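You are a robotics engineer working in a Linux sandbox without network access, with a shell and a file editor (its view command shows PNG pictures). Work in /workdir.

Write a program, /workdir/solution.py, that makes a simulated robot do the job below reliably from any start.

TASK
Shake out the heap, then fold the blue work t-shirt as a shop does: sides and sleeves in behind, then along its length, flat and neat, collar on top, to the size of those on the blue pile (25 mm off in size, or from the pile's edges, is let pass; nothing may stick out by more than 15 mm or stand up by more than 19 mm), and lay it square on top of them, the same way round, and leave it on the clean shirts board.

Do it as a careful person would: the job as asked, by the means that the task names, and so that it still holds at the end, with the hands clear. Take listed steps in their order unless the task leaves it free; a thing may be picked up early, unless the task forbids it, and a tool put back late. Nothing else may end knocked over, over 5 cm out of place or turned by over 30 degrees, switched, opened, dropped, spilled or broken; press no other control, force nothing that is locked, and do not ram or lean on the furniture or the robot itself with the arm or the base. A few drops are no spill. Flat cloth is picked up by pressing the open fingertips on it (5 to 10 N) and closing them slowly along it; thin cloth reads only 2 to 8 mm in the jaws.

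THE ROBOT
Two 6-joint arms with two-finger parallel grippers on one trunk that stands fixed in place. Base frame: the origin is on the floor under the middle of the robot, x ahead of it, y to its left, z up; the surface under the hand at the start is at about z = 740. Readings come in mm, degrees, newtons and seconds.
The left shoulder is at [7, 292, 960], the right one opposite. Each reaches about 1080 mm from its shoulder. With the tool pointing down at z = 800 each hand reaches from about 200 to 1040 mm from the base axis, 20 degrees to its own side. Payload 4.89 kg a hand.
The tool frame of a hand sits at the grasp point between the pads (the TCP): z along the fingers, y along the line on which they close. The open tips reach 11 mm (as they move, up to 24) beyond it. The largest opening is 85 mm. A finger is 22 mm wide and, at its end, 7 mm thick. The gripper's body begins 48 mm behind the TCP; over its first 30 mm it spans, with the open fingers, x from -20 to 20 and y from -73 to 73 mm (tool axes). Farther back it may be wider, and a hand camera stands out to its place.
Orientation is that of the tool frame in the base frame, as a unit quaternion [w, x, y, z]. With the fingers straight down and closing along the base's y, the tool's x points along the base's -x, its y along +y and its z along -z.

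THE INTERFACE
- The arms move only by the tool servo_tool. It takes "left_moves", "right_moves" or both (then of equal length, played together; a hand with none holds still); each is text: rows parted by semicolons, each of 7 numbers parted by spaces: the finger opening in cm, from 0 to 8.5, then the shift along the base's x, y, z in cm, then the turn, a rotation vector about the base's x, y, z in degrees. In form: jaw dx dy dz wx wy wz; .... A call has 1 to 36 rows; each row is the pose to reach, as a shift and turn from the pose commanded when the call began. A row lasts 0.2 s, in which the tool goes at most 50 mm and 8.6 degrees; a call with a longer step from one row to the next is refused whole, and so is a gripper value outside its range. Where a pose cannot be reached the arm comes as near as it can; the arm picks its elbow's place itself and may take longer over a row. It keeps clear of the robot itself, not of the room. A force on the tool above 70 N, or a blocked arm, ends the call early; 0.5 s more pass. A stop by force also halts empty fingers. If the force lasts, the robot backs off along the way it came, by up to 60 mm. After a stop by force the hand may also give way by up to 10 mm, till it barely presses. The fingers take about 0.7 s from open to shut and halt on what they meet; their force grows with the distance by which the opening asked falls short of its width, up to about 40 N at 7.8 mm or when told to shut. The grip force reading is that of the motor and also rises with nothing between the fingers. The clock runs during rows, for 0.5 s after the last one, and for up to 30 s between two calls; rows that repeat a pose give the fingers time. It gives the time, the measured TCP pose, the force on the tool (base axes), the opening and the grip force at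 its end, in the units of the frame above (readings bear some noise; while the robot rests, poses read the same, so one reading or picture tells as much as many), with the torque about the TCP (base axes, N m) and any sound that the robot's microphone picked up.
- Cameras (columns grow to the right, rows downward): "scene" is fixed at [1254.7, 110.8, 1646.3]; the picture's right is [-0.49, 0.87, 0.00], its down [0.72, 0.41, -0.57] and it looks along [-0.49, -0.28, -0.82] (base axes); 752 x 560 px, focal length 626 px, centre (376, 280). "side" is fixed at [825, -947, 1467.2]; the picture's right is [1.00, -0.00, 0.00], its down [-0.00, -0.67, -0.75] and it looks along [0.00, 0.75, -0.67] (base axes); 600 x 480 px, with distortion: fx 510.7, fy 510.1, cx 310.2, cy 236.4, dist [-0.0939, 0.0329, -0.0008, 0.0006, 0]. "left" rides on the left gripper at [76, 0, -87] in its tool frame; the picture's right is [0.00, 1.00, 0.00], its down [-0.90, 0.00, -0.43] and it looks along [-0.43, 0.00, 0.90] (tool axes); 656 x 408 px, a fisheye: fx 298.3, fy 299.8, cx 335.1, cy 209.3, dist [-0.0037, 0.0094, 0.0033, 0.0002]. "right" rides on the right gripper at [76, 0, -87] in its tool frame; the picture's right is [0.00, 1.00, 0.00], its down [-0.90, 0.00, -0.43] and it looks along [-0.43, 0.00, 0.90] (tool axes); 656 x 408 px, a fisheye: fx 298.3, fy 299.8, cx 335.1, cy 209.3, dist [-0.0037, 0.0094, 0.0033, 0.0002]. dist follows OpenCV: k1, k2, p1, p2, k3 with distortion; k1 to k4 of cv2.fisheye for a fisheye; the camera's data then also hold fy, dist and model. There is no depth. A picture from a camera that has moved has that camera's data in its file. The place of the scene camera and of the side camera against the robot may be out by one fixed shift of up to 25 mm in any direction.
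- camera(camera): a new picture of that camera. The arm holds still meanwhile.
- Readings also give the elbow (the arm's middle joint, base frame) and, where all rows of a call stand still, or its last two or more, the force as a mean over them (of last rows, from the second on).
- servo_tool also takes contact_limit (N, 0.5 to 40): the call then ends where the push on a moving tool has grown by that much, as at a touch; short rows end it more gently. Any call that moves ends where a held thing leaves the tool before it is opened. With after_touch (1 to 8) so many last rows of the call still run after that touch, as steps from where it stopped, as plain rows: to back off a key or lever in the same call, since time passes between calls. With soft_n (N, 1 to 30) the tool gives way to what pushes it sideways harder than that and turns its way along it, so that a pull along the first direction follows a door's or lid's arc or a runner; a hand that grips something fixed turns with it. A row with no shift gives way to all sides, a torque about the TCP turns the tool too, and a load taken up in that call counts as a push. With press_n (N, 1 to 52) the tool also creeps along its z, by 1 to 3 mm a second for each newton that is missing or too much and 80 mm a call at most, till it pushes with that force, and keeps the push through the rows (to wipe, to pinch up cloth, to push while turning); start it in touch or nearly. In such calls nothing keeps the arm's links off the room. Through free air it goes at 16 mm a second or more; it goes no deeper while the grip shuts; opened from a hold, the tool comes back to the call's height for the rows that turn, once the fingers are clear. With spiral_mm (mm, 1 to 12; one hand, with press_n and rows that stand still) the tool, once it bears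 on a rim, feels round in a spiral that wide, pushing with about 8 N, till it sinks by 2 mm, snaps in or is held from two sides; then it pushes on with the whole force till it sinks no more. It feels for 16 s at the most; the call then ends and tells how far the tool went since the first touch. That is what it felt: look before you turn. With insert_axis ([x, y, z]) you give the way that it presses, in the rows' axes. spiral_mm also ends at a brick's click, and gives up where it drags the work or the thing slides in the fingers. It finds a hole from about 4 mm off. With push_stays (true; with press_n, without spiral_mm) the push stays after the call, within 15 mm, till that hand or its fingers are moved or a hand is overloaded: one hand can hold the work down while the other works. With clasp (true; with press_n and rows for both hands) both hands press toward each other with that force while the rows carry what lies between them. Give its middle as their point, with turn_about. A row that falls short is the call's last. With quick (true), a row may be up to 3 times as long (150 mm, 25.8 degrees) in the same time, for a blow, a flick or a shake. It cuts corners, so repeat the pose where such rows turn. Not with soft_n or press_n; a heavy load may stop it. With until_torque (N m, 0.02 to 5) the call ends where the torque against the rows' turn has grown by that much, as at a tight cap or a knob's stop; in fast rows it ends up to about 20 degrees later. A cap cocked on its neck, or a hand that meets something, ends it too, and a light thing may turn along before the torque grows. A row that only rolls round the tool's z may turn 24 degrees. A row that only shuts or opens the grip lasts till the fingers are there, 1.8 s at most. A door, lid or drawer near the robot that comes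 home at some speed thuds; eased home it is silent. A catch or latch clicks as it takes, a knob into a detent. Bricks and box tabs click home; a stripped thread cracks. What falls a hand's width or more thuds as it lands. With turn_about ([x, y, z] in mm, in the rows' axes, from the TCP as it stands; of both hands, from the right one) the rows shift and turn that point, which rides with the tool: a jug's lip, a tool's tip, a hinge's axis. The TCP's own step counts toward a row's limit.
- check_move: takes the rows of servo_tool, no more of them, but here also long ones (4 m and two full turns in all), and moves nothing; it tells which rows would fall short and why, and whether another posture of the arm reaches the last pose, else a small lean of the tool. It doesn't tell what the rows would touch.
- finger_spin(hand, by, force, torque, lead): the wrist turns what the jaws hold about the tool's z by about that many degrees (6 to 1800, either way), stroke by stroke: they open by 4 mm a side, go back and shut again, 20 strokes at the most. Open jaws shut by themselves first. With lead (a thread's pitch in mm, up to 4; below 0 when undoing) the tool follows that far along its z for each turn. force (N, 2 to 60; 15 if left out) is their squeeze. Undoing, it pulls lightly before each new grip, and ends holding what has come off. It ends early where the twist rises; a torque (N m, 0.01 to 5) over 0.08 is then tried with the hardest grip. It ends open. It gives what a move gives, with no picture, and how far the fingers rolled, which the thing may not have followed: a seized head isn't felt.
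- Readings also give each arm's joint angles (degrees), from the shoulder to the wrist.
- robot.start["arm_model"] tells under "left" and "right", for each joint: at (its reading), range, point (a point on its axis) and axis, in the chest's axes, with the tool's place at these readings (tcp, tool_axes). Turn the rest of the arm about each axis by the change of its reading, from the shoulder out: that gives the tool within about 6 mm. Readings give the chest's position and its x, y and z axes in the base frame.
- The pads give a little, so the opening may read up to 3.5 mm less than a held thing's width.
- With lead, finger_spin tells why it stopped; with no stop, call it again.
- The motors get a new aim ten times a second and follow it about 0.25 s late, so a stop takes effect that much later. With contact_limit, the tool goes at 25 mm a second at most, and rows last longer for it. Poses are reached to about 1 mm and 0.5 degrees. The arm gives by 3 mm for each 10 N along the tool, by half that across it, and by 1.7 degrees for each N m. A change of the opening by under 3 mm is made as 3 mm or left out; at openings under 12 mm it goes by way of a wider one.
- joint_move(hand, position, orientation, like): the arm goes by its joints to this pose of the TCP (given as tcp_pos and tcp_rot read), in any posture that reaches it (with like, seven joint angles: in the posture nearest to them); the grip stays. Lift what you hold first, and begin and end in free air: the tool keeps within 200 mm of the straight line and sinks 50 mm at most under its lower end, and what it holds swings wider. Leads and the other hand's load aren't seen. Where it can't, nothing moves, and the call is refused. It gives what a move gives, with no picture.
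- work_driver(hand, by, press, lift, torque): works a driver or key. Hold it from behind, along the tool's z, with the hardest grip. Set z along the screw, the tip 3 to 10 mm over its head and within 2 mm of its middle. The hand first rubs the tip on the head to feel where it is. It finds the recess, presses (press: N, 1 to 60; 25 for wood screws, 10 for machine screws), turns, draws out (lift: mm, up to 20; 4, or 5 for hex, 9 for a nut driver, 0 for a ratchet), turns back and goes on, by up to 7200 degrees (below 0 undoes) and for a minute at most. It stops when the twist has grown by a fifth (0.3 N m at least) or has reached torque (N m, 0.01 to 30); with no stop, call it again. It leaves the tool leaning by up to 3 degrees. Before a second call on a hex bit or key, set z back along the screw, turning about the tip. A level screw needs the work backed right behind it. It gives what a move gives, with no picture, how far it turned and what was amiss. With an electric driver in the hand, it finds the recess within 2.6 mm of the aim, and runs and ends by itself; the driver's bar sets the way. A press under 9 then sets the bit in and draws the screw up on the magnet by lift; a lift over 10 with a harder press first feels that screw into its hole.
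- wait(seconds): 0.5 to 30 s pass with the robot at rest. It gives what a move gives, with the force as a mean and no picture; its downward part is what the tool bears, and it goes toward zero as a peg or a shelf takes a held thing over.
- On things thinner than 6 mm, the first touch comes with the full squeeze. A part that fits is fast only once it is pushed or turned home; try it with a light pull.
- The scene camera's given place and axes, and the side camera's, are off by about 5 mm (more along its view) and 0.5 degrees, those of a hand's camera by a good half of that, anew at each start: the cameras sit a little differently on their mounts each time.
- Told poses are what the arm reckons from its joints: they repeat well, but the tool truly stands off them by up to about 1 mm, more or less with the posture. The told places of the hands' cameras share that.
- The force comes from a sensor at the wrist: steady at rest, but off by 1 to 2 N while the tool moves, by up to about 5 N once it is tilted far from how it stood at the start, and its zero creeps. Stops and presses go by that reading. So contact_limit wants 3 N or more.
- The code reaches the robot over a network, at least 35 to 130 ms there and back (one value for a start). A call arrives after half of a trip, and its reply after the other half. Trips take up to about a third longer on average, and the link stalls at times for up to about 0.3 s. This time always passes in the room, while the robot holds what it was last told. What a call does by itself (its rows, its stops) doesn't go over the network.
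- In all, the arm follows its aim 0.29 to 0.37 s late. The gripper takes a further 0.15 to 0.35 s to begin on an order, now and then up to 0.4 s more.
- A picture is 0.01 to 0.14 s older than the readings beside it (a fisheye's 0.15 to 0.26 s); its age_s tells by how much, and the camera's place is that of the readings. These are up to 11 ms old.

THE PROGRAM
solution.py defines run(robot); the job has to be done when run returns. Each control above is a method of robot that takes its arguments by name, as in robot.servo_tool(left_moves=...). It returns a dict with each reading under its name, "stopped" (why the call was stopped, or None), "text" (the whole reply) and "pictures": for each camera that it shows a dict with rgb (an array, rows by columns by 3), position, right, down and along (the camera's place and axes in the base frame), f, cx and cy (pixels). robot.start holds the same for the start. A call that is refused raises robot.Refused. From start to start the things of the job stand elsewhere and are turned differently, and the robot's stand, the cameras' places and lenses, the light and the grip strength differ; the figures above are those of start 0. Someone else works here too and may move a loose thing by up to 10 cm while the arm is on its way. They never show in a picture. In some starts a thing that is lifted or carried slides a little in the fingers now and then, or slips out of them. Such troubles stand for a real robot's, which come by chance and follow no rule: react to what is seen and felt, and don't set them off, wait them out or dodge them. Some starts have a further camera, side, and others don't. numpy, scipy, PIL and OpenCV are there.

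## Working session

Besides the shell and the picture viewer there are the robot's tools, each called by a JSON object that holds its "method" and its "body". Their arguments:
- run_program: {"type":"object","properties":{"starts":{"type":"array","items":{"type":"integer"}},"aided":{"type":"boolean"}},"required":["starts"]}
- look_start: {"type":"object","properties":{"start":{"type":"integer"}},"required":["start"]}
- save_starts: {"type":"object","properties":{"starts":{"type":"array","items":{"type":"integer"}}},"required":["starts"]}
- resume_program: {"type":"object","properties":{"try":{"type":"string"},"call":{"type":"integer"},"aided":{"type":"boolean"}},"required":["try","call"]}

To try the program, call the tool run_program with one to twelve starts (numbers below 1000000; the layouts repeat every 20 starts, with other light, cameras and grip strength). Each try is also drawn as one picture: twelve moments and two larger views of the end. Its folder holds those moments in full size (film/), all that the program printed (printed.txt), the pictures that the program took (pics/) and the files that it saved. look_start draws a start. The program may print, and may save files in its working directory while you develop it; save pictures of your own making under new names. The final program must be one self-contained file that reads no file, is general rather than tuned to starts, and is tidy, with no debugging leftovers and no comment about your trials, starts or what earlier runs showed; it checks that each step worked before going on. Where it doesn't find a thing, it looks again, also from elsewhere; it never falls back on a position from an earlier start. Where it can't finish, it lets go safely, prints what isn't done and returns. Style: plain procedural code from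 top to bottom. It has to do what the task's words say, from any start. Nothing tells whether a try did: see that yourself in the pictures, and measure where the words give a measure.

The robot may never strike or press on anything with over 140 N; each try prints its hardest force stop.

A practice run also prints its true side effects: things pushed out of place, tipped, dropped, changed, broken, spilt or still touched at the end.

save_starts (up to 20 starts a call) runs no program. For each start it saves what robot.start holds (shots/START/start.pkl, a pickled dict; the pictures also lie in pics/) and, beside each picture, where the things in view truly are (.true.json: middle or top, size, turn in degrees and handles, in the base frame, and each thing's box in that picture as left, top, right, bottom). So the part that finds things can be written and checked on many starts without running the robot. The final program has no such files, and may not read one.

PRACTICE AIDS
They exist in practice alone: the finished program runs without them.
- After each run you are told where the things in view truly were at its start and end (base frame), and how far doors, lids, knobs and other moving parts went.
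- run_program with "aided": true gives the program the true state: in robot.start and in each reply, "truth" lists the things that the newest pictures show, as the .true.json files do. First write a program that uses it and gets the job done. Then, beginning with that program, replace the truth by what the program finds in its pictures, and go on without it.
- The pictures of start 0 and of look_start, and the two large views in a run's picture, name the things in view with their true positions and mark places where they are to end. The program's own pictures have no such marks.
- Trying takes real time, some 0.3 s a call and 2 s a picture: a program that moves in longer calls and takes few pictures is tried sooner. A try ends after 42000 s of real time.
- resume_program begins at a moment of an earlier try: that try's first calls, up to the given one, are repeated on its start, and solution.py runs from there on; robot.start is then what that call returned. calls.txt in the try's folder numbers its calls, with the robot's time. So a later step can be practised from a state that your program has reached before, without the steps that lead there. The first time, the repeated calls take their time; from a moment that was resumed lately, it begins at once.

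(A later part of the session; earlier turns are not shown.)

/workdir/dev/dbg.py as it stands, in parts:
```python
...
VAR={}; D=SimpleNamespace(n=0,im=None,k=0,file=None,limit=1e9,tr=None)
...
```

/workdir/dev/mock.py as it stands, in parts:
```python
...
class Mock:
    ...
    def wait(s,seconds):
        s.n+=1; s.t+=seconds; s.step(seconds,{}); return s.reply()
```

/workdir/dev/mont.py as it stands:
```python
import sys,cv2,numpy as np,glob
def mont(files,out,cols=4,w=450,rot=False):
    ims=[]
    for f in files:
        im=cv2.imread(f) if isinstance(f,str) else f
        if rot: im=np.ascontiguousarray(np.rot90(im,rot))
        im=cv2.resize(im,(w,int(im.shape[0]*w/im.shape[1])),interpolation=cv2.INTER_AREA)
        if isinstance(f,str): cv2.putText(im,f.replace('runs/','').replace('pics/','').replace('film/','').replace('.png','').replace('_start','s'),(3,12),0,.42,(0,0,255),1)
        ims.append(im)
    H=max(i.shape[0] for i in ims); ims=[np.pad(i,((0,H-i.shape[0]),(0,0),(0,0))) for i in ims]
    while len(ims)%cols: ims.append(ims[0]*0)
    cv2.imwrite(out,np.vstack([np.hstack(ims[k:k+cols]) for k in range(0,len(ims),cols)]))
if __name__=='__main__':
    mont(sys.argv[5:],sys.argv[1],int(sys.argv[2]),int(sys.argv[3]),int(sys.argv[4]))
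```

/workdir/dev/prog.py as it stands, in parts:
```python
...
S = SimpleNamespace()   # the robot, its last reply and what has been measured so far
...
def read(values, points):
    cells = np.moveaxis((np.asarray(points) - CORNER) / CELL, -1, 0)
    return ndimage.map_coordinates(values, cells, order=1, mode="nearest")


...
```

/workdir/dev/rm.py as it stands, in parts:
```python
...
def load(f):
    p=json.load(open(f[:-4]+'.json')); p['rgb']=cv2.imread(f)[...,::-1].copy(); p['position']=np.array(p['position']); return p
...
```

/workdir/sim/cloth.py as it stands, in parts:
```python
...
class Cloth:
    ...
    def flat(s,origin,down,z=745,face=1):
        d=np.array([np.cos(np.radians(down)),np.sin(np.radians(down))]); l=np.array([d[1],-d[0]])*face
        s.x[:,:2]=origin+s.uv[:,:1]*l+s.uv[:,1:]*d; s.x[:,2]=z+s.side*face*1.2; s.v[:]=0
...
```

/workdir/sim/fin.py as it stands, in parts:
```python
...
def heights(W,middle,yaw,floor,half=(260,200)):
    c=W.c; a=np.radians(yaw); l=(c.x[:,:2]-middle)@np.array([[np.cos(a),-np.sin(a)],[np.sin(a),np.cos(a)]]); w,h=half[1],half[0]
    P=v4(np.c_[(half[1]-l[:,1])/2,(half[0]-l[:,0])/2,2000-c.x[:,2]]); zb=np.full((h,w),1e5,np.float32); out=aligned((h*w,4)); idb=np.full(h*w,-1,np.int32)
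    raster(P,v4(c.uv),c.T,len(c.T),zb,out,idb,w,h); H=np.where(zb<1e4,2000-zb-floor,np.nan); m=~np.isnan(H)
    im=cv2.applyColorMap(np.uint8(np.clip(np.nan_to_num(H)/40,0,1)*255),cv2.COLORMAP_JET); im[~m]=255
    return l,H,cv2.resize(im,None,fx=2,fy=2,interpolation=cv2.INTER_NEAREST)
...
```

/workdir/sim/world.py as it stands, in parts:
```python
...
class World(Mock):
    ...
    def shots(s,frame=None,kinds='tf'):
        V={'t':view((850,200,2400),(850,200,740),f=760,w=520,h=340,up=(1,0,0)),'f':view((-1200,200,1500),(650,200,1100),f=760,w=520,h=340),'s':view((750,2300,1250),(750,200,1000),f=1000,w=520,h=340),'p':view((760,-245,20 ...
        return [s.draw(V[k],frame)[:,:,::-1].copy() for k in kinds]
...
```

```bash
cd /workdir; cat dev/mock.py; cat sim/fin.py sim/cfg.py; cat dev/story.py
```

```text
"""kinematic stand-in: checks rows for step size, reach, table and arm-arm clearance"""
import numpy as np, pickle, copy
from scipy.spatial.transform import Rotation as Rot
SIDE={'left':1,'right':-1}
def skeleton(h,P,R,w):
    B=np.array([60,SIDE[h]*420,960.]); z=R[:,2]; W=P-242*z-B; r=max(np.hypot(*W[:2]),135)
    az=np.arctan2(W[1],W[0])+SIDE[h]*np.arcsin(134/r); e=np.array([np.cos(az),np.sin(az),0]); n=np.array([-e[1],e[0],0])
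    a=np.cross(z,n); bend=np.degrees(np.arcsin(min(1,np.linalg.norm(a)))); a/=np.linalg.norm(a); w2=W-100*a
    u,v=w2@e,w2[2]; d=np.hypot(u,v); roll=np.degrees(np.arctan2(R[:,0]@np.cross(a,z),-R[:,0]@a))
    dd=min(d,816.9); al=np.arctan2(v,u)+np.arccos(np.clip((425**2+dd*dd-392**2)/(2*425*dd),-1,1))
    el=425*(np.cos(al)*e+np.sin(al)*np.array([0,0,1.])); o=-SIDE[h]*n
    caps=[(B+138*o,B+el+138*o,60),(B+el+7*o,B+w2-127*o,48),(B+w2-170*o,B+w2,45),(B+w2-45*a,B+W,45),(B+W-45*z,P-100*z,45),(P-87*z,P-87*z+80*R[:,0],22),
          (P-65*z-R[:,1]*45,P-65*z+R[:,1]*45,22)]+[(P-40*z+s*R[:,1]*(w/2+8),P+5*z+s*R[:,1]*(w/2+4),6) for s in(1,-1)]
    return d,roll,bend,90-np.degrees(al),caps
def pts(caps):
    t=np.linspace(0,1,9)[:,None]
    return np.vstack([a+(b-a)*t for a,b,r in caps]),np.repeat([r for a,b,r in caps],9)
class Refused(Exception): pass
class Mock:
    Refused=Refused
    def __init__(s,k):
        s.start=pickle.load(open(f'/workdir/shots/{k}/start.pkl','rb')); s.t=0; s.n=0; s.k=k
        s.p={h:np.array(s.start[h+'_tcp_pos']) for h in SIDE}; s.R={h:np.diag([-1.,1,-1]) for h in SIDE}; s.w={h:85. for h in SIDE}; s.roll={}
        s.start['truth']=s.truth()
    def truth(s): return []
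    def step(s,dt,kw): pass
    def width(s,h): return max(s.w[h],3.)
    def reply(s,stopped=None,pics=None):
        r={'t':round(s.t,2),'stopped':stopped,'text':stopped or 't: 0','pictures':pics or {},'truth':s.truth()}
        for h in SIDE:
            x,y,z,w=Rot.from_matrix(s.R[h]).as_quat()
            r.update({h+'_tcp_pos':list(s.p[h]),h+'_tcp_rot':[w,x,y,z],h+'_wrist_force':[0,0,0],h+'_width':round(s.width(h),1),h+'_finger_force':5.,h+'_ft_torque':[0,0,0]})
        return r
    def servo_tool(s,**kw):
        s.n+=1; rows={h:np.array([r.split() for r in kw[h+'_moves'].split(';')],float) for h in SIDE if h+'_moves' in kw}
        n=len(next(iter(rows.values()))); assert 1<=n<=36 and all(len(r)==n for r in rows.values()); q=3 if kw.get('quick') else 1
        assert not(kw.get('quick') and kw.get('press_n'))
        p0=copy.deepcopy(s.p); R0=copy.deepcopy(s.R); warn={}; stop=None
        for i in range(n):
            s.prev=(copy.deepcopy(s.p),copy.deepcopy(s.R),dict(s.w))
            for h,r in rows.items():
                p=p0[h]+10*r[i,1:4]; R=Rot.from_rotvec(r[i,4:],degrees=True).as_matrix()@R0[h]; assert 0<=r[i,0]<=8.5
                assert np.linalg.norm(p-s.p[h])<=50*q+.01,('step',s.n,i,h); assert np.degrees(Rot.from_matrix(R@s.R[h].T).magnitude())<=8.6*q,('turn',s.n,i,h)
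                s.p[h],s.R[h],s.w[h]=p,R,10*r[i,0]
            P={}
            for h in SIDE:
                d,roll,bend,sh,caps=skeleton(h,s.p[h],s.R[h],s.w[h]); P[h]=pts(caps); c,r=P[h]
                def W(k,v,big):
                    if (h,k) not in warn or (v>warn[h,k][0])==big: warn[h,k]=(round(float(v)),i)
                if d>812: W('reach',d,True)
                if d<230: W('close',d,False)
                if abs(roll)>172 or abs(roll-s.roll.get(h,roll))>90: W('roll',abs(roll),True)
                s.roll[h]=roll
                if bend<15: W('singular',bend,False)
                gap=np.hypot(np.maximum(585-c[:,0],0),np.maximum(c[:,2]-740,0))-r
                if gap[:-18].min()<8: W('table%d'%(gap[:-18].argmin()//9),gap[:-18].min(),False)
                g=(np.hypot(np.maximum(c[:,0]-170,0),np.maximum(abs(c[:,2]-770)-30,0))-r)[9:]
                if g.min()<20: W('beam',g.min(),False)
            D=np.linalg.norm(P['left'][0][:,None]-P['right'][0][None],axis=2)-P['left'][1][:,None]-P['right'][1][None]
            if D.min()<30: W('arms%d-%d'%tuple(v//9 for v in np.unravel_index(D.argmin(),D.shape)),D.min(),False)
            s.t+=.2; stop=s.step(.2,kw)
            if stop: break
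        s.prev=(copy.deepcopy(s.p),copy.deepcopy(s.R),dict(s.w)); s.t+=.5; s.step(.5,{})
        if warn: print('WARN call',s.n,'of',n,'rows',warn,{h:np.round(s.p[h]).tolist() for h in rows})
        return s.reply(stop)
    def camera(s,camera):
        s.n+=1; return s.reply(pics={camera:s.start['pictures'][camera]})
    def wait(s,seconds):
        s.n+=1; s.t+=seconds; s.step(seconds,{}); return s.reply()
"""harness: h=setup(...); run program parts directly on my cloth model"""
import sys,os,time; sys.path[:0]=['/workdir/sim','/workdir/dev']
from world import *; from mont import mont
def setup(tag,layers=1,bend=.8,pile=(745,-240,4),extra='',var={},k=0,**kw):
    d=f'/tmp/w/{tag}_start{k}'; os.system(f'rm -rf {d}'); os.makedirs(d); os.chdir(d)
    W=World(k,layers=layers,bend=bend,**kw); G={}; exec(open('/workdir/dev/prog.py').read()+open('/workdir/dev/dbg.py').read()+(open('/workdir/'+extra).read() if extra else ''),G)
    G['variant']=lambda k:var; S=G['S']; S.robot,S.last=W,W.start; S.jaw={h:85. for h in SIDE}; G['begin'](W)
    S.edge,S.size,S.rim,S.top,S.collar_y=587.,(372.,286.),39.,48.,-55.; S.clear=-90.; setpile(W,G,pile)
    W.ims=[]; G['peek']=lambda *c:W.ims.append(np.hstack([i[:308,108:412] for i in W.shots(kinds='fs')]))
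    G['move'](75,left=[G['over_table'](500)],right=[G['over_table'](100)])
    return W,G,S
def setpile(W,G,pile):
    a=np.radians(pile[2]); W.board=[pile[0]+8*np.cos(a),pile[1]+8*np.sin(a),pile[2]]; G['S'].pile=G['SimpleNamespace'](middle=np.array(pile[:2],float),yaw=pile[2],length=372,width=286)
def heights(W,middle,yaw,floor,half=(260,200)):
    c=W.c; a=np.radians(yaw); l=(c.x[:,:2]-middle)@np.array([[np.cos(a),-np.sin(a)],[np.sin(a),np.cos(a)]]); w,h=half[1],half[0]
    P=v4(np.c_[(half[1]-l[:,1])/2,(half[0]-l[:,0])/2,2000-c.x[:,2]]); zb=np.full((h,w),1e5,np.float32); out=aligned((h*w,4)); idb=np.full(h*w,-1,np.int32)
    raster(P,v4(c.uv),c.T,len(c.T),zb,out,idb,w,h); H=np.where(zb<1e4,2000-zb-floor,np.nan); m=~np.isnan(H)
    im=cv2.applyColorMap(np.uint8(np.clip(np.nan_to_num(H)/40,0,1)*255),cv2.COLORMAP_JET); im[~m]=255
    return l,H,cv2.resize(im,None,fx=2,fy=2,interpolation=cv2.INTER_NEAREST)
def score(W,S,name=''):
    l,H,im=heights(W,S.pile.middle,S.pile.yaw,788); cv2.rectangle(im,(200-143,260-186),(200+143,260+186),(0,0,0),1)
    rows=[H[(260-a)//2] for a in(140,70,0,-70,-140)]; ed=[(200-2*np.where(~np.isnan(r))[0][[0,-1]]).tolist() if (~np.isnan(r)).any() else None for r in rows]
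    print(name,'along',l[:,0].min().round(),l[:,0].max().round(),'across',l[:,1].min().round(),l[:,1].max().round(),ed,'top',round(np.nanmax(H)),'median',round(np.nanmedian(H)),'mean z',W.c.x[:,2].mean().round(1),flush=True)
    a=np.radians(S.pile.yaw); top=W.draw(view((*S.pile.middle,1788),(*S.pile.middle,788),f=1000,w=400,h=520,up=(np.cos(a),np.sin(a),0)))[:,:,::-1]
    W.ims.append(np.hstack([top,im])); return l,H
def strip(W,name=''):
    c=W.c; mid=np.array([c.at(0,13)[0],c.at(0,13)[1]+330]); l,H,im=heights(W,mid,-90,740,(400,200))
    ed=[(200-2*np.where(~np.isnan(r))[0][[-1,0]]).tolist() for r in[H[(400-343+a)//2] for a in(60,170,280,372,500,660)] if (~np.isnan(r)).any()]
    print(name,'strip',mid.round(),ed,'top',round(np.nanmax(H)),'median',round(np.nanmedian(H)),'mean z',W.c.x[:,2].mean().round(1),'T',np.round(W.truth()[0]['own_corners']).astype(int).tolist(),flush=True)
    under=W.draw(view((*mid,-260),(*mid,740),f=1000,w=800,h=400,up=(-1,0,0)))if 0 else 0
    W.ims.append(np.ascontiguousarray(np.rot90(im,-1)))
def save(W,name,cols=4,w=480): mont(W.ims,f'/workdir/v/{name}.png',cols,w)
CFG={'a':dict(bend=.4,comp=.02,h=3.),'b':dict(bend=.4,comp=.005,h=3.),'c':dict(bend=.3,comp=.03,h=3.,cell=16),'d':dict(bend=.15,comp=.01,h=3.,ks=80.),'e':dict(layers=2,bend=.2,comp=.01,h=3.)}
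"""story.py log: the mid-air grasps and lays, with the corners' places relative to the gripped end"""
import sys,re,json,numpy as np
for f in sys.argv[1:]:
    print('==',f); T=None; last=''
    for l in open(f):
        if ' T [[' in l: T=np.array(json.loads(l.split('T ')[1].split(' ')[0])); 
        m=re.search(r'end \[\s*(\S+)\s+(\S+)\s+(\S+)\s*\]',l)
        if m:
            e=np.array([float(v) for v in m.groups()]); print('   end',e.astype(int),' '.join(f"{n}{(p-e).astype(int).tolist()}".replace(' ','') for n,p in zip(('h1','h2','s1','s2','neck'),T)))
        elif 'take_lowest>work_jaws' in l or 'grab_heap>work_jaws' in l: print('     ',re.findall(r't=\S+',l)[0],'grab' if 'grab' in l else '',re.findall(r' w[\d.]+ g\d+',l))
        elif 'length ' in l and 'strip' not in l or 'SETBACK' in l: print(l.rstrip())
        elif 'collar [' in l: print(l.rstrip(),' '.join(f"{n}{p.tolist()}".replace(' ','') for n,p in zip(('h1','h2','s1','s2','neck'),T)))
        elif 'lay_from_side>shake' in l or 'lay_diagonal>shake' in l: print('     ',re.findall(r't=\S+ \S+',l)[0],re.findall(r'F\S+ w\S+',l))
## shirt geometry (fitted): hem 475, length 650 from collar chord; (lateral,down): neck pt (78,0), shoulder seam (208,65), sleeve tip (372,177), cuff low (288,293), armpit (225,265). truth sleeve corner is 30 mm in from tip.
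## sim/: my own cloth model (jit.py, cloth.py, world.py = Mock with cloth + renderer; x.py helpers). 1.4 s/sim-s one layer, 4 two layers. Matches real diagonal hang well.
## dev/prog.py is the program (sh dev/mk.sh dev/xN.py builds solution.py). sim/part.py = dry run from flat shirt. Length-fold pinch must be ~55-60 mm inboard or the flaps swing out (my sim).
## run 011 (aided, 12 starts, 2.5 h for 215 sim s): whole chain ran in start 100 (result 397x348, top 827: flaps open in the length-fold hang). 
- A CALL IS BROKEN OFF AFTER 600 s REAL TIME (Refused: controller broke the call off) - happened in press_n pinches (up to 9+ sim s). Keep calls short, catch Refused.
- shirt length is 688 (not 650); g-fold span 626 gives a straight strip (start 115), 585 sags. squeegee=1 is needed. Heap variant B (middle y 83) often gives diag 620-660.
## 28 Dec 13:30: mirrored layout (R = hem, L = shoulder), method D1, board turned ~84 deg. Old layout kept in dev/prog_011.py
```

```bash
cd /workdir
cat > sim/go.py <<'E'
"""go.py layout cfg from VAR: dry run of the development build; from = heapN | flat | back | strip"""
import sys; sys.path.insert(0,'/workdir/sim'); from fin import *; from cfg import CFG; import glob
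k=int(sys.argv[1]); cfg=CFG.get(sys.argv[2],{}); frm=sys.argv[3]; var=eval(sys.argv[4]) if len(sys.argv)>4 else {}
tag=os.environ.get('TAG','p'); d=f'/tmp/w/{tag}_start{k}'; os.system(f'rm -rf {d}'); os.makedirs(d); os.chdir(d); t0=time.time()
W=World(k,**cfg); W.ims=[]
if frm.startswith('heap'): W.c.x[:]=np.load(f'/workdir/sim/heap1_{frm[4:]}.npy')
else: W.c.flat((850,640),-90,face=-1 if frm=='back' else 1)
G={}; exec(open('/workdir/dev/prog.py').read()+open('/workdir/dev/dbg.py').read(),G); S=G['S']
G['variant']=lambda k:{'limit':400,**var}
def peek(*c):
    if 'scene' in c:
        G['D'].k+=1; cv2.imwrite(f"map{G['D'].k:02d}_{G['D'].n:03d}.png",np.hstack([i[:308,108:412] for i in W.shots(kinds='fs')]))
G['peek']=peek
def relief(pictures,middle,yaw,size,levels):
    l,H,im=heights(W,middle,yaw,740,(int(size[0]/2),int(size[1]/2))); a=np.radians(yaw)
    i,j=np.mgrid[:H.shape[0],:H.shape[1]]; u,v=size[0]/2-2*i,size[1]/2-2*j
    P=middle+u[...,None]*np.array([np.cos(a),np.sin(a)])+v[...,None]*np.array([-np.sin(a),np.cos(a)])
    b=np.radians(W.board[2]); q=(P-W.board[:2])@np.array([[np.cos(b),-np.sin(b)],[np.sin(b),np.cos(b)]])
    H=np.where(np.isnan(H),np.where((abs(q)<(195,150)).all(-1),48.,0),H); G['chart'](H)
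    return P.reshape(-1,2),H.ravel()
G['relief']=relief
mp=G['measure_pile']
def mp2(p):
    mp(p); S.top=48.; S.rim=41.
    if not frm.startswith('heap'): W.c.flat((850,S.hem_y+670),-90,face=-1 if frm=='back' else 1); W.still=0; W.wait(.5)
G['measure_pile']=mp2
nb=G['nudge_board']
def nb2(d):
    a=np.radians(W.board[2]); W.board[0]+=d*np.cos(a); W.board[1]+=d*np.sin(a); nb(d)
G['nudge_board']=nb2
tf=G['take_fold_line']
def tf2(s,h):
    pn=G['pinch']; n=[var.get('miss',0)]
    def p2(**g):
        W.catch=1 if n[0]>0 else 9; n[0]-=1; pn(**g); W.catch=9
    G['pinch']=p2
    try: return tf(s,h)
    finally: G['pinch']=pn
G['take_fold_line']=tf2
G['run'](W)
P=W.c.x[:,:3].astype(float); a=np.radians(W.board[2]); l=(P[:,:2]-W.board[:2])@np.array([[np.cos(a),-np.sin(a)],[np.sin(a),np.cos(a)]])+(8,0)
print('t',round(W.t),'board',np.round(W.board),'along',l[:,0].min().round(),l[:,0].max().round(),'across',l[:,1].min().round(),l[:,1].max().round(),'top',P[:,2].max().round(),'real',round(time.time()-t0))
mont(sorted(glob.glob('map*.png'))[3:],f'/workdir/v/{tag}.png',5,400)
E
(TAG=p timeout 560 python3 sim/go.py 0 a flat > /tmp/p.txt 2>&1 &  TAG=q timeout 560 python3 sim/go.py 1 a heap1 > /tmp/q.txt 2>&1; wait); cat /tmp/p.txt /tmp/q.txt; cut -c1-220 /tmp/w/p_start0/log.txt | grep -v photo | head -120
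```

```text
clasp gaps [16.8, 15.1]
clasp gaps [19.2, 12.8]
WARN call 51 of 12 rows {('right', 'arms1-4'): (17, 8)} {'left': [877.0, 323.0, 768.0], 'right': [638.0, 351.0, 769.0]}
WARN call 54 of 25 rows {('right', 'arms1-4'): (21, 0)} {'left': [771.0, -348.0, 832.0], 'right': [554.0, -332.0, 837.0]}
Another try: the shirt does not lie flat.
clasp gaps [31.3, 24.7]
clasp gaps [28.3, 27.7]
Not done: the fingers did not catch the cloth.
WARN call 108 of 4 rows {('right', 'reach'): (825, 3)} {'right': [932.0, -593.0, 1006.0]}
t 160 board [ 946. -378.   14.] along -187.0 196.0 across -128.0 181.0 top 832.0 real 82
      p_start0 {'limit': 400} 18:05:08
  1 [    1s t=2.1] survey>move {'quick': True} l:[560,480,440,0,20,0] F[0.0,0.0,0.0] w85.0 g0 r:[560,-150,460,0,18,0] F[0.0,0.0,0.0] w85.0 g0
         T [[612,-47,740],[1087,-47,740],[1203,475,740],[584,475,645],[849,626,740]] 0 740
  3 [    2s t=4.0] measure_pile>over_pile>move {'quick': True} l:[560,480,440,0,20,0] F[0.0,0.0,0.0] w85.0 g0 r:[805,-390,400,90,0,0] F[0.0,0.0,0.0] w85.0 g0
         T [[612,-47,740],[1087,-47,740],[1203,475,740],[584,475,645],[849,626,740]] 0 740
  5 [    2s t=5.3] measure_pile>over_pile>move {'quick': True} l:[560,480,440,0,20,0] F[0.0,0.0,0.0] w85.0 g0 r:[900,-390,400,90,10,0] F[0.0,0.0,0.0] w85.0 g0
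         T [[612,-47,740],[1087,-47,740],[1203,475,740],[584,475,645],[849,626,740]] 0 740
      pile 35 [ 942.1 -377.6] 14.0 397 295 None
      pile 41 [ 940.5 -378.6] 14.0 391 291 None
      edge 585.0 top 57.0 table 0.0 clear -171.82062193323378
  7 [    3s t=8.1] spread_further>see_shirt>move {'quick': True} l:[605,450,440,0,20,0] F[0.0,0.0,0.0] w85.0 g0 r:[605,20,440,0,20,0] F[0.0,0.0,0.0] w85.0 g0
         T [[612,-107,740],[1087,-107,740],[1203,415,740],[583,415,645],[849,566,740]] 0 740
         T [[612,-107,740],[1087,-107,740],[1203,415,740],[583,415,645],[849,566,740]] 0 740
      collar [851. 580. -90.] error 0.52
      area 331687.5 front True turns 0
      hem corner [ 615. -108.] [ 615. -108.] hem 0 side 90 from collar 727 flaw 0
      g span 618
 10 [    4s t=10.4] p2>pinch>move {'quick': True} l:[697,525,3,-90,0,0] F[0.0,0.0,0.0] w36.0 g0 r:[721,-90,1,90,0,0] F[0.0,0.0,0.0] w54.0 g0
 11 [    9s t=13.1] p2>pinch>work_jaws {'press_n': 7} l:[697,525,3,-90,0,0] F[0.1,-0.2,-0.1] w3.0 g38 r:[721,-89,1,90,0,0] F[0.2,0.3,-0.1] w3.0 g38
 12 [   11s t=14.6] take_fold_line>p2>pinch  l:[697,525,6,-90,0,0] F[0.1,-0.3,-0.1] w3.0 g38 r:[721,-89,4,90,0,0] F[0.2,0.3,-0.1] w3.0 g38
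 13 [   14s t=16.1] tf2>take_fold_line>move  l:[697,525,6,-90,0,0] F[0.0,-0.3,-0.1] w3.0 g38 r:[721,-89,74,90,0,0] F[0.2,0.7,-0.5] w3.0 g38
         T [[693,-104,740],[1056,-114,740],[1195,407,740],[583,417,650],[844,563,740]] 0 841
      under 0.01 [0. 0. 0. 0.]
 15 [   23s t=20.4] fold_lengthwise>fold_sides>move  l:[741,697,538,-98,10,4] F[-0.2,-0.9,-0.9] w3.0 g38 r:[610,89,521,82,7,7] F[0.2,0.9,-0.8] w3.0 g38
 16 [   36s t=26.3] fold_lengthwise>fold_sides>move  l:[674,707,16,-98,45,-6] F[0.1,-0.3,-0.1] w3.0 g38 r:[611,89,16,82,45,-6] F[0.2,0.3,-0.1] w3.0 g38
 17 [   38s t=27.6] fold_lengthwise>fold_sides>let_go  l:[642,711,48,-98,45,-6] F[0.0,0.0,0.0] w24.0 g0 r:[580,94,48,82,45,-6] F[0.0,0.0,0.0] w24.0 g0
 18 [   38s t=29.7] measure_strip>see_shirt>move {'quick': True} l:[605,585,440,0,20,0] F[0.0,0.0,0.0] w85.0 g0 r:[605,195,440,0,20,0] F[0.0,0.0,0.0] w85.0 g0
         T [[660,74,740],[767,50,740],[744,566,740],[809,594,743],[811,713,742]] 0 764
         T [[660,74,740],[767,50,740],[744,566,740],[809,594,743],[811,713,742]] 0 764
      collar [ 822.  724. -103.] error 2.72
      strip near [163, 163, 164, 162, 165, 163, 163, 164, 160, 163, 161, 159, 160, 158, 159, 160, 158, 158, 158, 157, 157, 156, 154, 157, 153, 155, 156, 154, 157, 156, 154, 154, 155, 153, 155, 154, 155, 155, 155, 161] fa
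 21 [   39s t=31.8] measure_strip>close_views>move {'quick': True} l:[724,524,240,-97,0,0] F[0.0,0.0,0.0] w85.0 g0 r:[605,195,440,0,20,0] F[0.0,0.0,0.0] w85.0 g0
         T [[660,74,740],[767,50,740],[744,566,740],[809,594,743],[811,713,742]] 0 764
 23 [   39s t=33.1] measure_strip>close_views>move {'quick': True} l:[833,511,240,-97,0,0] F[0.0,0.0,0.0] w85.0 g0 r:[605,195,440,0,20,0] F[0.0,0.0,0.0] w85.0 g0
         T [[660,74,740],[767,50,740],[744,566,740],[809,594,743],[811,713,742]] 0 764
 25 [   40s t=34.4] measure_strip>close_views>move {'quick': True} l:[851,649,240,-97,0,0] F[0.0,0.0,0.0] w85.0 g0 r:[605,195,440,0,20,0] F[0.0,0.0,0.0] w85.0 g0
         T [[660,74,740],[767,50,740],[744,566,740],[809,594,743],[811,713,742]] 0 764
 27 [   40s t=35.7] measure_strip>close_views>move {'quick': True} l:[742,663,240,-97,0,0] F[0.0,0.0,0.0] w85.0 g0 r:[605,195,440,0,20,0] F[0.0,0.0,0.0] w85.0 g0
         T [[660,74,740],[767,50,740],[744,566,740],[809,594,743],[811,713,742]] 0 764
      strip heights [ 1.32741699  4.79797363 19.83130859]
 29 [   41s t=38.4] look_at_pile>over_pile>move {'quick': True} l:[605,400,440,0,20,0] F[0.0,0.0,0.0] w85.0 g0 r:[900,-369,400,90,10,1] F[0.0,0.0,0.0] w85.0 g0
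         T [[660,74,740],[767,50,740],[744,566,740],[809,594,743],[811,713,742]] 0 764
      pile 41 [ 940.9 -379.2] 14.0 391 291 None
      shift [ 941. -379.   14.] [ 793. -236.   60.] 0 61 {'left': 20.484375, 'right': 0.0}
 31 [   41s t=41.5] bring_board>shift_board>move {'quick': True} l:[846,-220,62,-76,16,-23] F[0.0,0.0,0.0] w0.0 g38 r:[932,-564,60,104,-2,8] F[0.0,0.0,0.0] w0.0 g38
 32 [   41s t=42.4] bring_board>shift_board {'contact_limit': 8} l:[846,-220,4,-76,16,-23] F[0.0,0.0,0.0] w0.0 g38 r:[932,-564,3,104,-2,8] F[0.0,0.0,0.0] w0.0 g38
 33 [   41s t=44.9] bring_board>shift_board {'press_n': 13, 'clasp': True} l:[846,-220,4,-76,16,-23] F[0.0,0.0,0.0] w0.0 g38 r:[932,-564,3,104,-2,8] F[0.0,0.0,0.0] w0.0 g38
 34 [   41s t=49.0] bring_board>shift_board {'turn_about': [8.09549873681226, 187.90884422483543, 0.0]} l:[628,-202,4,-30,27,-4] F[0.0,0.0,0.0] w0.0 g38 r:[906,-363,3,150,-7,4] F[0.0,0.0,0.0] w0.0 g38
 35 [   41s t=50.7] bring_board>shift_board>move  l:[609,-191,174,-30,27,-4] F[0.0,0.0,0.0] w0.0 g38 r:[926,-374,173,150,-3,4] F[0.0,0.0,0.0] w0.0 g38
 36 [   41s t=53.4] look_at_pile>over_pile>move {'quick': True} l:[605,400,440,0,20,0] F[0.0,0.0,0.0] w85.0 g0 r:[773,-226,400,90,0,0] F[0.0,0.0,0.0] w85.0 g0
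         T [[660,74,740],[767,50,740],[744,566,740],[809,594,743],[811,713,742]] 0 764
      pile 41 [ 792.4 -236.5] 60.0 393 293 None
      shift [ 792. -237.   60.] [ 690. -181.   83.] 1 51 {'left': 5.2109375, 'right': 0.0}
 38 [   42s t=55.9] bring_board>shift_board>move {'quick': True} l:[864,-12,60,-120,-4,-12] F[0.0,0.0,0.0] w0.0 g38 r:[641,-396,60,60,4,7] F[0.0,0.0,0.0] w0.0 g38
 39 [   42s t=56.8] bring_board>shift_board {'contact_limit': 8} l:[864,-12,3,-120,-4,-12] F[0.0,0.0,0.0] w0.0 g38 r:[641,-396,3,60,4,7] F[0.0,0.0,0.0] w0.0 g38
 40 [   42s t=59.3] bring_board>shift_board {'press_n': 13, 'clasp': True} l:[864,-12,3,-120,-4,-12] F[0.0,0.0,0.0] w0.0 g38 r:[641,-396,3,60,4,7] F[0.0,0.0,0.0] w0.0 g38
 41 [   42s t=61.6] bring_board>shift_board {'turn_about': [152.6416522601828, 162.79389160049948, 0.0]} l:[666,34,3,-97,1,-13] F[0.0,0.0,0.0] w0.0 g38 r:[615,-375,3,83,1,8] F[0.0,0.0,0.0] w0.0 g38
 42 [   42s t=63.3] bring_board>shift_board>move  l:[669,56,173,-97,1,-13] F[0.0,0.0,0.0] w0.0 g38 r:[612,-397,173,83,1,8] F[0.0,0.0,0.0] w0.0 g38
 43 [   42s t=65.4] look_at_pile>over_pile>move {'quick': True} l:[605,400,440,0,20,0] F[0.0,0.0,0.0] w85.0 g0 r:[670,-171,400,90,0,0] F[0.0,0.0,0.0] w85.0 g0
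         T [[660,74,740],[767,50,740],[744,566,740],[809,594,743],[811,713,742]] 0 764
      pile 41 [ 690.8 -181.9] 82.8 392 293 None
 45 [   43s t=67.3] nb2>nudge_board>move {'quick': True} l:[605,400,440,0,20,0] F[0.0,0.0,0.0] w85.0 g0 r:[664,-394,63,83,1,8] F[0.0,0.0,0.0] w0.0 g38
 46 [   43s t=69.2] nb2>nudge_board>move  l:[605,400,440,0,20,0] F[0.0,0.0,0.0] w85.0 g0 r:[669,-355,3,83,1,8] F[0.0,0.0,0.0] w0.0 g38
 47 [   43s t=70.9] nb2>nudge_board>move  l:[605,400,440,0,20,0] F[0.0,0.0,0.0] w85.0 g0 r:[667,-366,173,83,1,8] F[0.0,0.0,0.0] w0.0 g38
 48 [   43s t=72.6] look_at_pile>over_pile>move {'quick': True} l:[605,400,440,0,20,0] F[0.0,0.0,0.0] w85.0 g0 r:[671,-172,400,90,0,0] F[0.0,0.0,0.0] w85.0 g0
         T [[660,74,740],[767,50,740],[744,566,740],[809,594,743],[811,713,742]] 0 764
      pile 41 [ 694.  -157.7] 82.7 392 293 None
 50 [   43s t=75.5] fold_onto_pile>pinch>move {'quick': True} l:[873,324,4,-7,-8,1] F[0.0,0.0,0.0] w36.0 g0 r:[646,353,6,12,20,4] F[0.0,0.0,0.0] w36.0 g0
 51 [   48s t=77.6] fold_onto_pile>pinch>work_jaws {'press_n': 7} l:[873,324,4,-7,-8,1] F[-0.2,0.1,-0.1] w3.0 g38 r:[645,353,6,12,20,4] F[0.2,0.0,-0.2] w3.0 g38
 52 [   52s t=79.1] stack_shirt>fold_onto_pile>pinch  l:[873,324,8,-7,-8,1] F[-0.3,0.1,-0.1] w3.0 g38 r:[645,353,10,12,20,4] F[0.2,-0.0,-0.2] w3.0 g38
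 53 [   71s t=84.6] stack_shirt>fold_onto_pile>move  l:[781,-360,74,-8,27,-29] F[-0.1,0.4,-0.2] w3.0 g38 r:[554,-327,74,11,2,14] F[0.1,0.4,-0.3] w3.0 g38
 54 [   75s t=85.9] stack_shirt>fold_onto_pile>let_go  l:[762,-339,109,-8,27,-29] F[0.0,0.0,0.0] w30.0 g0 r:[553,-337,118,11,2,14] F[0.0,0.0,0.0] w30.0 g0
 55 [   75s t=89.6] stack_shirt>fold_onto_pile>move {'quick': True} l:[605,400,440,0,20,0] F[0.0,0.0,0.0] w85.0 g0 r:[553,-337,208,11,2,14] F[0.0,0.0,0.0] w30.0 g0
 56 [   75s t=91.3] check_stack>close_views>move {'quick': True} l:[605,400,440,0,20,0] F[0.0,0.0,0.0] w85.0 g0 r:[750,-150,288,83,0,0] F[0.0,0.0,0.0] w85.0 g0
         T [[624,-93,791],[717,-99,791],[628,-104,791],[701,-96,795],[687,32,773]] 0 831
 58 [   76s t=92.6] check_stack>close_views>move {'quick': True} l:[605,400,440,0,20,0] F[0.0,0.0,0.0] w85.0 g0 r:[641,-136,288,83,0,0] F[0.0,0.0,0.0] w85.0 g0
         T [[624,-93,791],[717,-99,791],[628,-104,791],[701,-96,795],[687,32,773]] 0 831
 60 [   76s t=93.9] check_stack>close_views>move {'quick': True} l:[605,400,440,0,20,0] F[0.0,0.0,0.0] w85.0 g0 r:[624,-275,288,83,0,0] F[0.0,0.0,0.0] w85.0 g0
         T [[624,-93,791],[717,-99,791],[628,-104,791],[701,-96,795],[687,32,773]] 0 831
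 62 [   76s t=95.2] check_stack>close_views>move {'quick': True} l:[605,400,440,0,20,0] F[0.0,0.0,0.0] w85.0 g0 r:[733,-289,288,83,0,0] F[0.0,0.0,0.0] w85.0 g0
         T [[624,-93,791],[717,-99,791],[628,-104,791],[701,-96,795],[687,32,773]] 0 831
      stack heights [49.79672852 58.30340576 73.17994385 86.83825928 88.87330688 90.12971509] rim 41.0
 64 [   77s t=97.3] check_stack>pat>move {'quick': True} l:[605,400,440,0,20,0] F[0.0,0.0,0.0] w85.0 g0 r:[779,-316,67,-7,0,0] F[0.0,0.0,0.0] w30.0 g0
 65 [   77s t=98.2] stack_shirt>check_stack>pat {'contact_limit': 7} l:[605,400,440,0,20,0] F[0.0,0.0,0.0] w85.0 g0 r:[779,-316,25,-7,0,0] F[0.0,0.0,0.0] w30.0 g0
 66 [   77s t=99.1] check_stack>pat>move  l:[605,400,440,0,20,0] F[0.0,0.0,0.0] w85.0 g0 r:[779,-316,95,-7,0,0] F[0.0,0.0,0.0] w30.0 g0
 67 [   77s t=101.0] check_stack>close_views>move {'quick': True} l:[605,400,440,0,20,0] F[0.0,0.0,0.0] w85.0 g0 r:[750,-150,288,83,0,0] F[0.0,0.0,0.0] w85.0 g0
         T [[624,-93,791],[717,-99,791],[628,-104,791],[701,-96,795],[687,32,773]] 0 831
 69 [   77s t=102.3] check_stack>close_views>move {'quick': True} l:[605,400,440,0,20,0] F[0.0,0.0,0.0] w85.0 g0 r:[641,-136,288,83,0,0] F[0.0,0.0,0.0] w85.0 g0
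         T [[624,-93,791],[717,-99,791],[628,-104,791],[701,-96,795],[687,32,773]] 0 831
 71 [   77s t=103.6] check_stack>close_views>move {'quick': True} l:[605,400,440,0,20,0] F[0.0,0.0,0.0] w85.0 g0 r:[624,-275,288,83,0,0] F[0.0,0.0,0.0] w85.0 g0
         T [[624,-93,791],[717,-99,791],[628,-104,791],[701,-96,795],[687,32,773]] 0 831
 73 [   78s t=104.9] check_stack>close_views>move {'quick': True} l:[605,400,440,0,20,0] F[0.0,0.0,0.0] w85.0 g0 r:[733,-289,288,83,0,0] F[0.0,0.0,0.0] w85.0 g0
         T [[624,-93,791],[717,-99,791],[628,-104,791],[701,-96,795],[687,32,773]] 0 831
      stack heights [49.79672852 58.30340576 73.17994385 86.83825928 88.87330688 90.12971509] rim 41.0
 75 [   78s t=107.0] check_stack>pat>move {'quick': True} l:[605,400,440,0,20,0] F[0.0,0.0,0.0] w85.0 g0 r:[779,-316,67,-7,0,0] F[0.0,0.0,0.0] w30.0 g0
 76 [   78s t=107.9] stack_shirt>check_stack>pat {'contact_limit': 7} l:[605,400,440,0,20,0] F[0.0,0.0,0.0] w85.0 g0 r:[779,-316,25,-7,0,0] F[0.0,0.0,0.0] w30.0 g0
 77 [   78s t=108.8] check_stack>pat>move  l:[605,400,440,0,20,0] F[0.0,0.0,0.0] w85.0 g0 r:[779,-316,95,-7,0,0] F[0.0,0.0,0.0] w30.0 g0
 78 [   78s t=110.7] check_stack>close_views>move {'quick': True} l:[605,400,440,0,20,0] F[0.0,0.0,0.0] w85.0 g0 r:[750,-150,288,83,0,0] F[0.0,0.0,0.0] w85.0 g0
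         T [[624,-93,791],[717,-99,791],[628,-104,791],[701,-96,795],[687,32,773]] 0 831
 80 [   79s t=112.0] check_stack>close_views>move {'quick': True} l:[605,400,440,0,20,0] F[0.0,0.0,0.0] w85.0 g0 r:[641,-136,288,83,0,0] F[0.0,0.0,0.0] w85.0 g0
         T [[624,-93,791],[717,-99,791],[628,-104,791],[701,-96,795],[687,32,773]] 0 831
 82 [   79s t=113.3] check_stack>close_views>move {'quick': True} l:[605,400,440,0,20,0] F[0.0,0.0,0.0] w85.0 g0 r:[624,-275,288,83,0,0] F[0.0,0.0,0.0] w85.0 g0
         T [[624,-93,791],[717,-99,791],[628,-104,791],[701,-96,795],[687,32,773]] 0 831
 84 [   79s t=114.6] check_stack>close_views>move {'quick': True} l:[605,400,440,0,20,0] F[0.0,0.0,0.0] w85.0 g0 r:[733,-289,288,83,0,0] F[0.0,0.0,0.0] w85.0 g0
         T [[624,-93,791],[717,-99,791],[628,-104,791],[701,-96,795],[687,32,773]] 0 831
      stack heights [49.79672852 58.30340576 73.17994385 86.83825928 88.87330688 90.12971509] rim 41.0
 86 [   80s t=116.1] check_stack>over_pile>move {'quick': True} l:[605,400,440,0,20,0] F[0.0,0.0,0.0] w85.0 g0 r:[674,-148,400,90,0,0] F[0.0,0.0,0.0] w85.0 g0
         T [[624,-93,791],[717,-99,791],[628,-104,791],[701,-96,795],[687,32,773]] 0 831
      pile 50 [ 676.  -158.2] 82.7 390 322 [ 673.5978  -205.02768]
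      beyond [-2. 33.] print None
      SETBACK the shirt does not lie flat
 88 [   80s t=118.4] stack_shirt>pinch>move {'quick': True} l:[605,400,440,0,20,0] F[0.0,0.0,0.0] w85.0 g0 r:[686,-217,71,-7,0,0] F[0.0,0.0,0.0] w36.0 g0
 89 [   80s t=120.5] stack_shirt>pinch>work_jaws {'press_n': 7} l:[605,400,440,0,20,0] F[0.0,0.0,0.0] w85.0 g0 r:[686,-217,71,-7,0,0] F[0.0,0.0,0.0] w0.0 g38
 90 [   80s t=122.0] stack_shirt>pinch  l:[605,400,440,0,20,0] F[0.0,0.0,0.0] w85.0 g0 r:[686,-217,74,-7,0,0] F[0.0,0.0,0.0] w0.0 g38
 91 [   80s t=123.5] stack_shirt>pinch>move  l:[605,400,440,0,20,0] F[0.0,0.0,0.0] w85.0 g0 r:[686,-217,71,-7,0,0] F[0.0,0.0,0.0] w36.0 g0
 92 [   80s t=125.6] stack_shirt>pinch>work_jaws {'press_n': 7} l:[605,400,440,0,20,0] F[0.0,0.0,0.0] w85.0 g0 r:[686,-217,71,-7,0,0] F[0.0,0.0,0.0] w0.0 g38
 93 [   80s t=127.1] stack_shirt>pinch  l:[605,400,440,0,20,0] F[0.0,0.0,0.0] w85.0 g0 r:[686,-217,74,-7,0,0] F[0.0,0.0,0.0] w0.0 g38
 94 [   80s t=128.6] stack_shirt>pinch>move  l:[605,400,440,0,20,0] F[0.0,0.0,0.0] w85.0 g0 r:[686,-217,71,-7,0,0] F[0.0,0.0,0.0] w36.0 g0
      shift [ 694. -158.   83.] [ 793. -236.   60.] 1 54 {'left': 3.59375, 'right': 0.0}
 95 [   80s t=130.7] bring_board>shift_board>move {'quick': True} l:[671,89,60,-97,0,-11] F[0.0,0.0,0.0] w0.0 g38 r:[611,-375,60,83,1,8] F[0.0,0.0,0.0] w0.0 g38
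```

```bash
cd /workdir; cat > dev/lg.sh <<'E'
#!/bin/sh
# lg.sh log [from] [to]: short form of a log
grep -v -e ' photo ' -e ' T \[\[' -e close_views $1 | sed -e "s/{'quick': True}//" -e 's/\[ *[0-9]*s t=/[/' -e 's/ F\[[^]]*\]//g' -e 's/ g[0-9]*//g' | cut -c1-${W:-170} | sed -n "${2:-1},${3:-400}p"
E
cat /tmp/q.txt; sh dev/lg.sh /tmp/w/q_start1/log.txt | tail -70; python3 dev/mont.py v/q.png 5 400 0 /tmp/w/q_start1/map*.png
```

```text
      q_start1 {'limit': 400} 18:05:08
  1 [2.1] survey>move  l:[560,480,440,0,20,0] w85.0 r:[560,-150,460,0,18,0] w85.0
  3 [4.0] measure_pile>over_pile>move  l:[560,480,440,0,20,0] w85.0 r:[744,-376,400,90,0,0] w85.0
  5 [5.3] measure_pile>over_pile>move  l:[560,480,440,0,20,0] w85.0 r:[884,-376,400,90,8,0] w85.0
      pile 35 [ 885.1 -363.5] -15.0 395 294 None
      pile 41 [ 885.  -364.7] -15.0 391 291 None
      edge 585.0 top 57.0 table 0.0 clear -155.3288757159119
  7 [7.6] spread_further>see_shirt>move  l:[605,450,440,0,20,0] w85.0 r:[605,20,440,0,20,0] w85.0
      collar [ 989.  152. -146.] error 10.1
      area 22756.25 front False turns 0
 10 [10.3] shake_out>grab_heap>move  l:[901,138,75,-19,0,0] w40.0 r:[605,-500,440,0,20,0] w85.0
 11 [11.8] shake_out>grab_heap>work_jaws  l:[902,138,75,-19,0,0] w3.0 r:[605,-500,440,0,20,0] w85.0
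 12 [13.1] spread_further>shake_out>move  l:[902,138,295,-19,8,-3] w3.0 r:[605,-500,440,0,20,0] w85.0
 13 [15.2] shake_out>take_lowest>move  l:[645,100,730,-45,28,-15] w3.0 r:[690,-170,310,48,60,67] w85.0
 14 [16.9] shake_out>take_lowest>shake  l:[645,100,730,-45,28,-15] w3.0 r:[690,-170,310,48,60,67] w85.0
 15 [18.4] shake_out>take_lowest>move  l:[645,100,730,-45,28,-15] w3.0 r:[690,-100,310,48,60,67] w85.0
 17 [19.9] shake_out>take_lowest>move  l:[645,100,730,-45,28,-15] w3.0 r:[690,-100,430,48,60,67] w85.0
 19 [21.4] shake_out>take_lowest>move  l:[645,100,730,-45,28,-15] w3.0 r:[690,-100,594,48,60,67] w85.0
 21 [23.1] shake_out>take_lowest>move  l:[645,100,730,-45,28,-15] w3.0 r:[514,2,613,35,74,52] w85.0
      end [ 652.   90. 1297.] share 0.98
 23 [24.8] shake_out>take_lowest>move  l:[645,100,730,-45,28,-15] w3.0 r:[669,101,579,35,74,52] w85.0
 24 [26.3] shake_out>take_lowest>work_jaws  l:[645,100,730,-45,28,-15] w3.0 r:[669,101,579,35,74,52] w3.0
      length 153
 25 [28.8] shake_out>hand_over>move  l:[645,-4,586,-60,13,-9] w3.0 r:[645,-100,640,45,15,8] w3.0
 26 [30.1] shake_out>hand_over>let_go  l:[630,7,654,-60,13,-9] w85.0 r:[645,-100,640,45,15,8] w3.0
 27 [32.0] shake_out>take_lowest>move  l:[690,170,240,-48,60,-67] w85.0 r:[645,-100,930,45,59,32] w3.0
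 28 [33.7] shake_out>take_lowest>shake  l:[690,170,240,-48,60,-67] w85.0 r:[645,-100,930,45,59,32] w3.0
 29 [35.6] shake_out>take_lowest>move  l:[690,100,240,-48,60,-67] w85.0 r:[645,-100,930,45,59,32] w3.0
 31 [37.5] shake_out>take_lowest>move  l:[690,100,360,-48,60,-67] w85.0 r:[645,-100,930,45,59,32] w3.0
 33 [39.4] shake_out>take_lowest>move  l:[690,100,480,-48,60,-67] w85.0 r:[645,-100,930,45,59,32] w3.0
 35 [41.3] shake_out>take_lowest>move  l:[690,100,600,-48,60,-67] w85.0 r:[645,-100,930,45,59,32] w3.0
 37 [43.2] shake_out>take_lowest>move  l:[690,100,720,-48,60,-67] w85.0 r:[645,-100,930,45,59,32] w3.0
```

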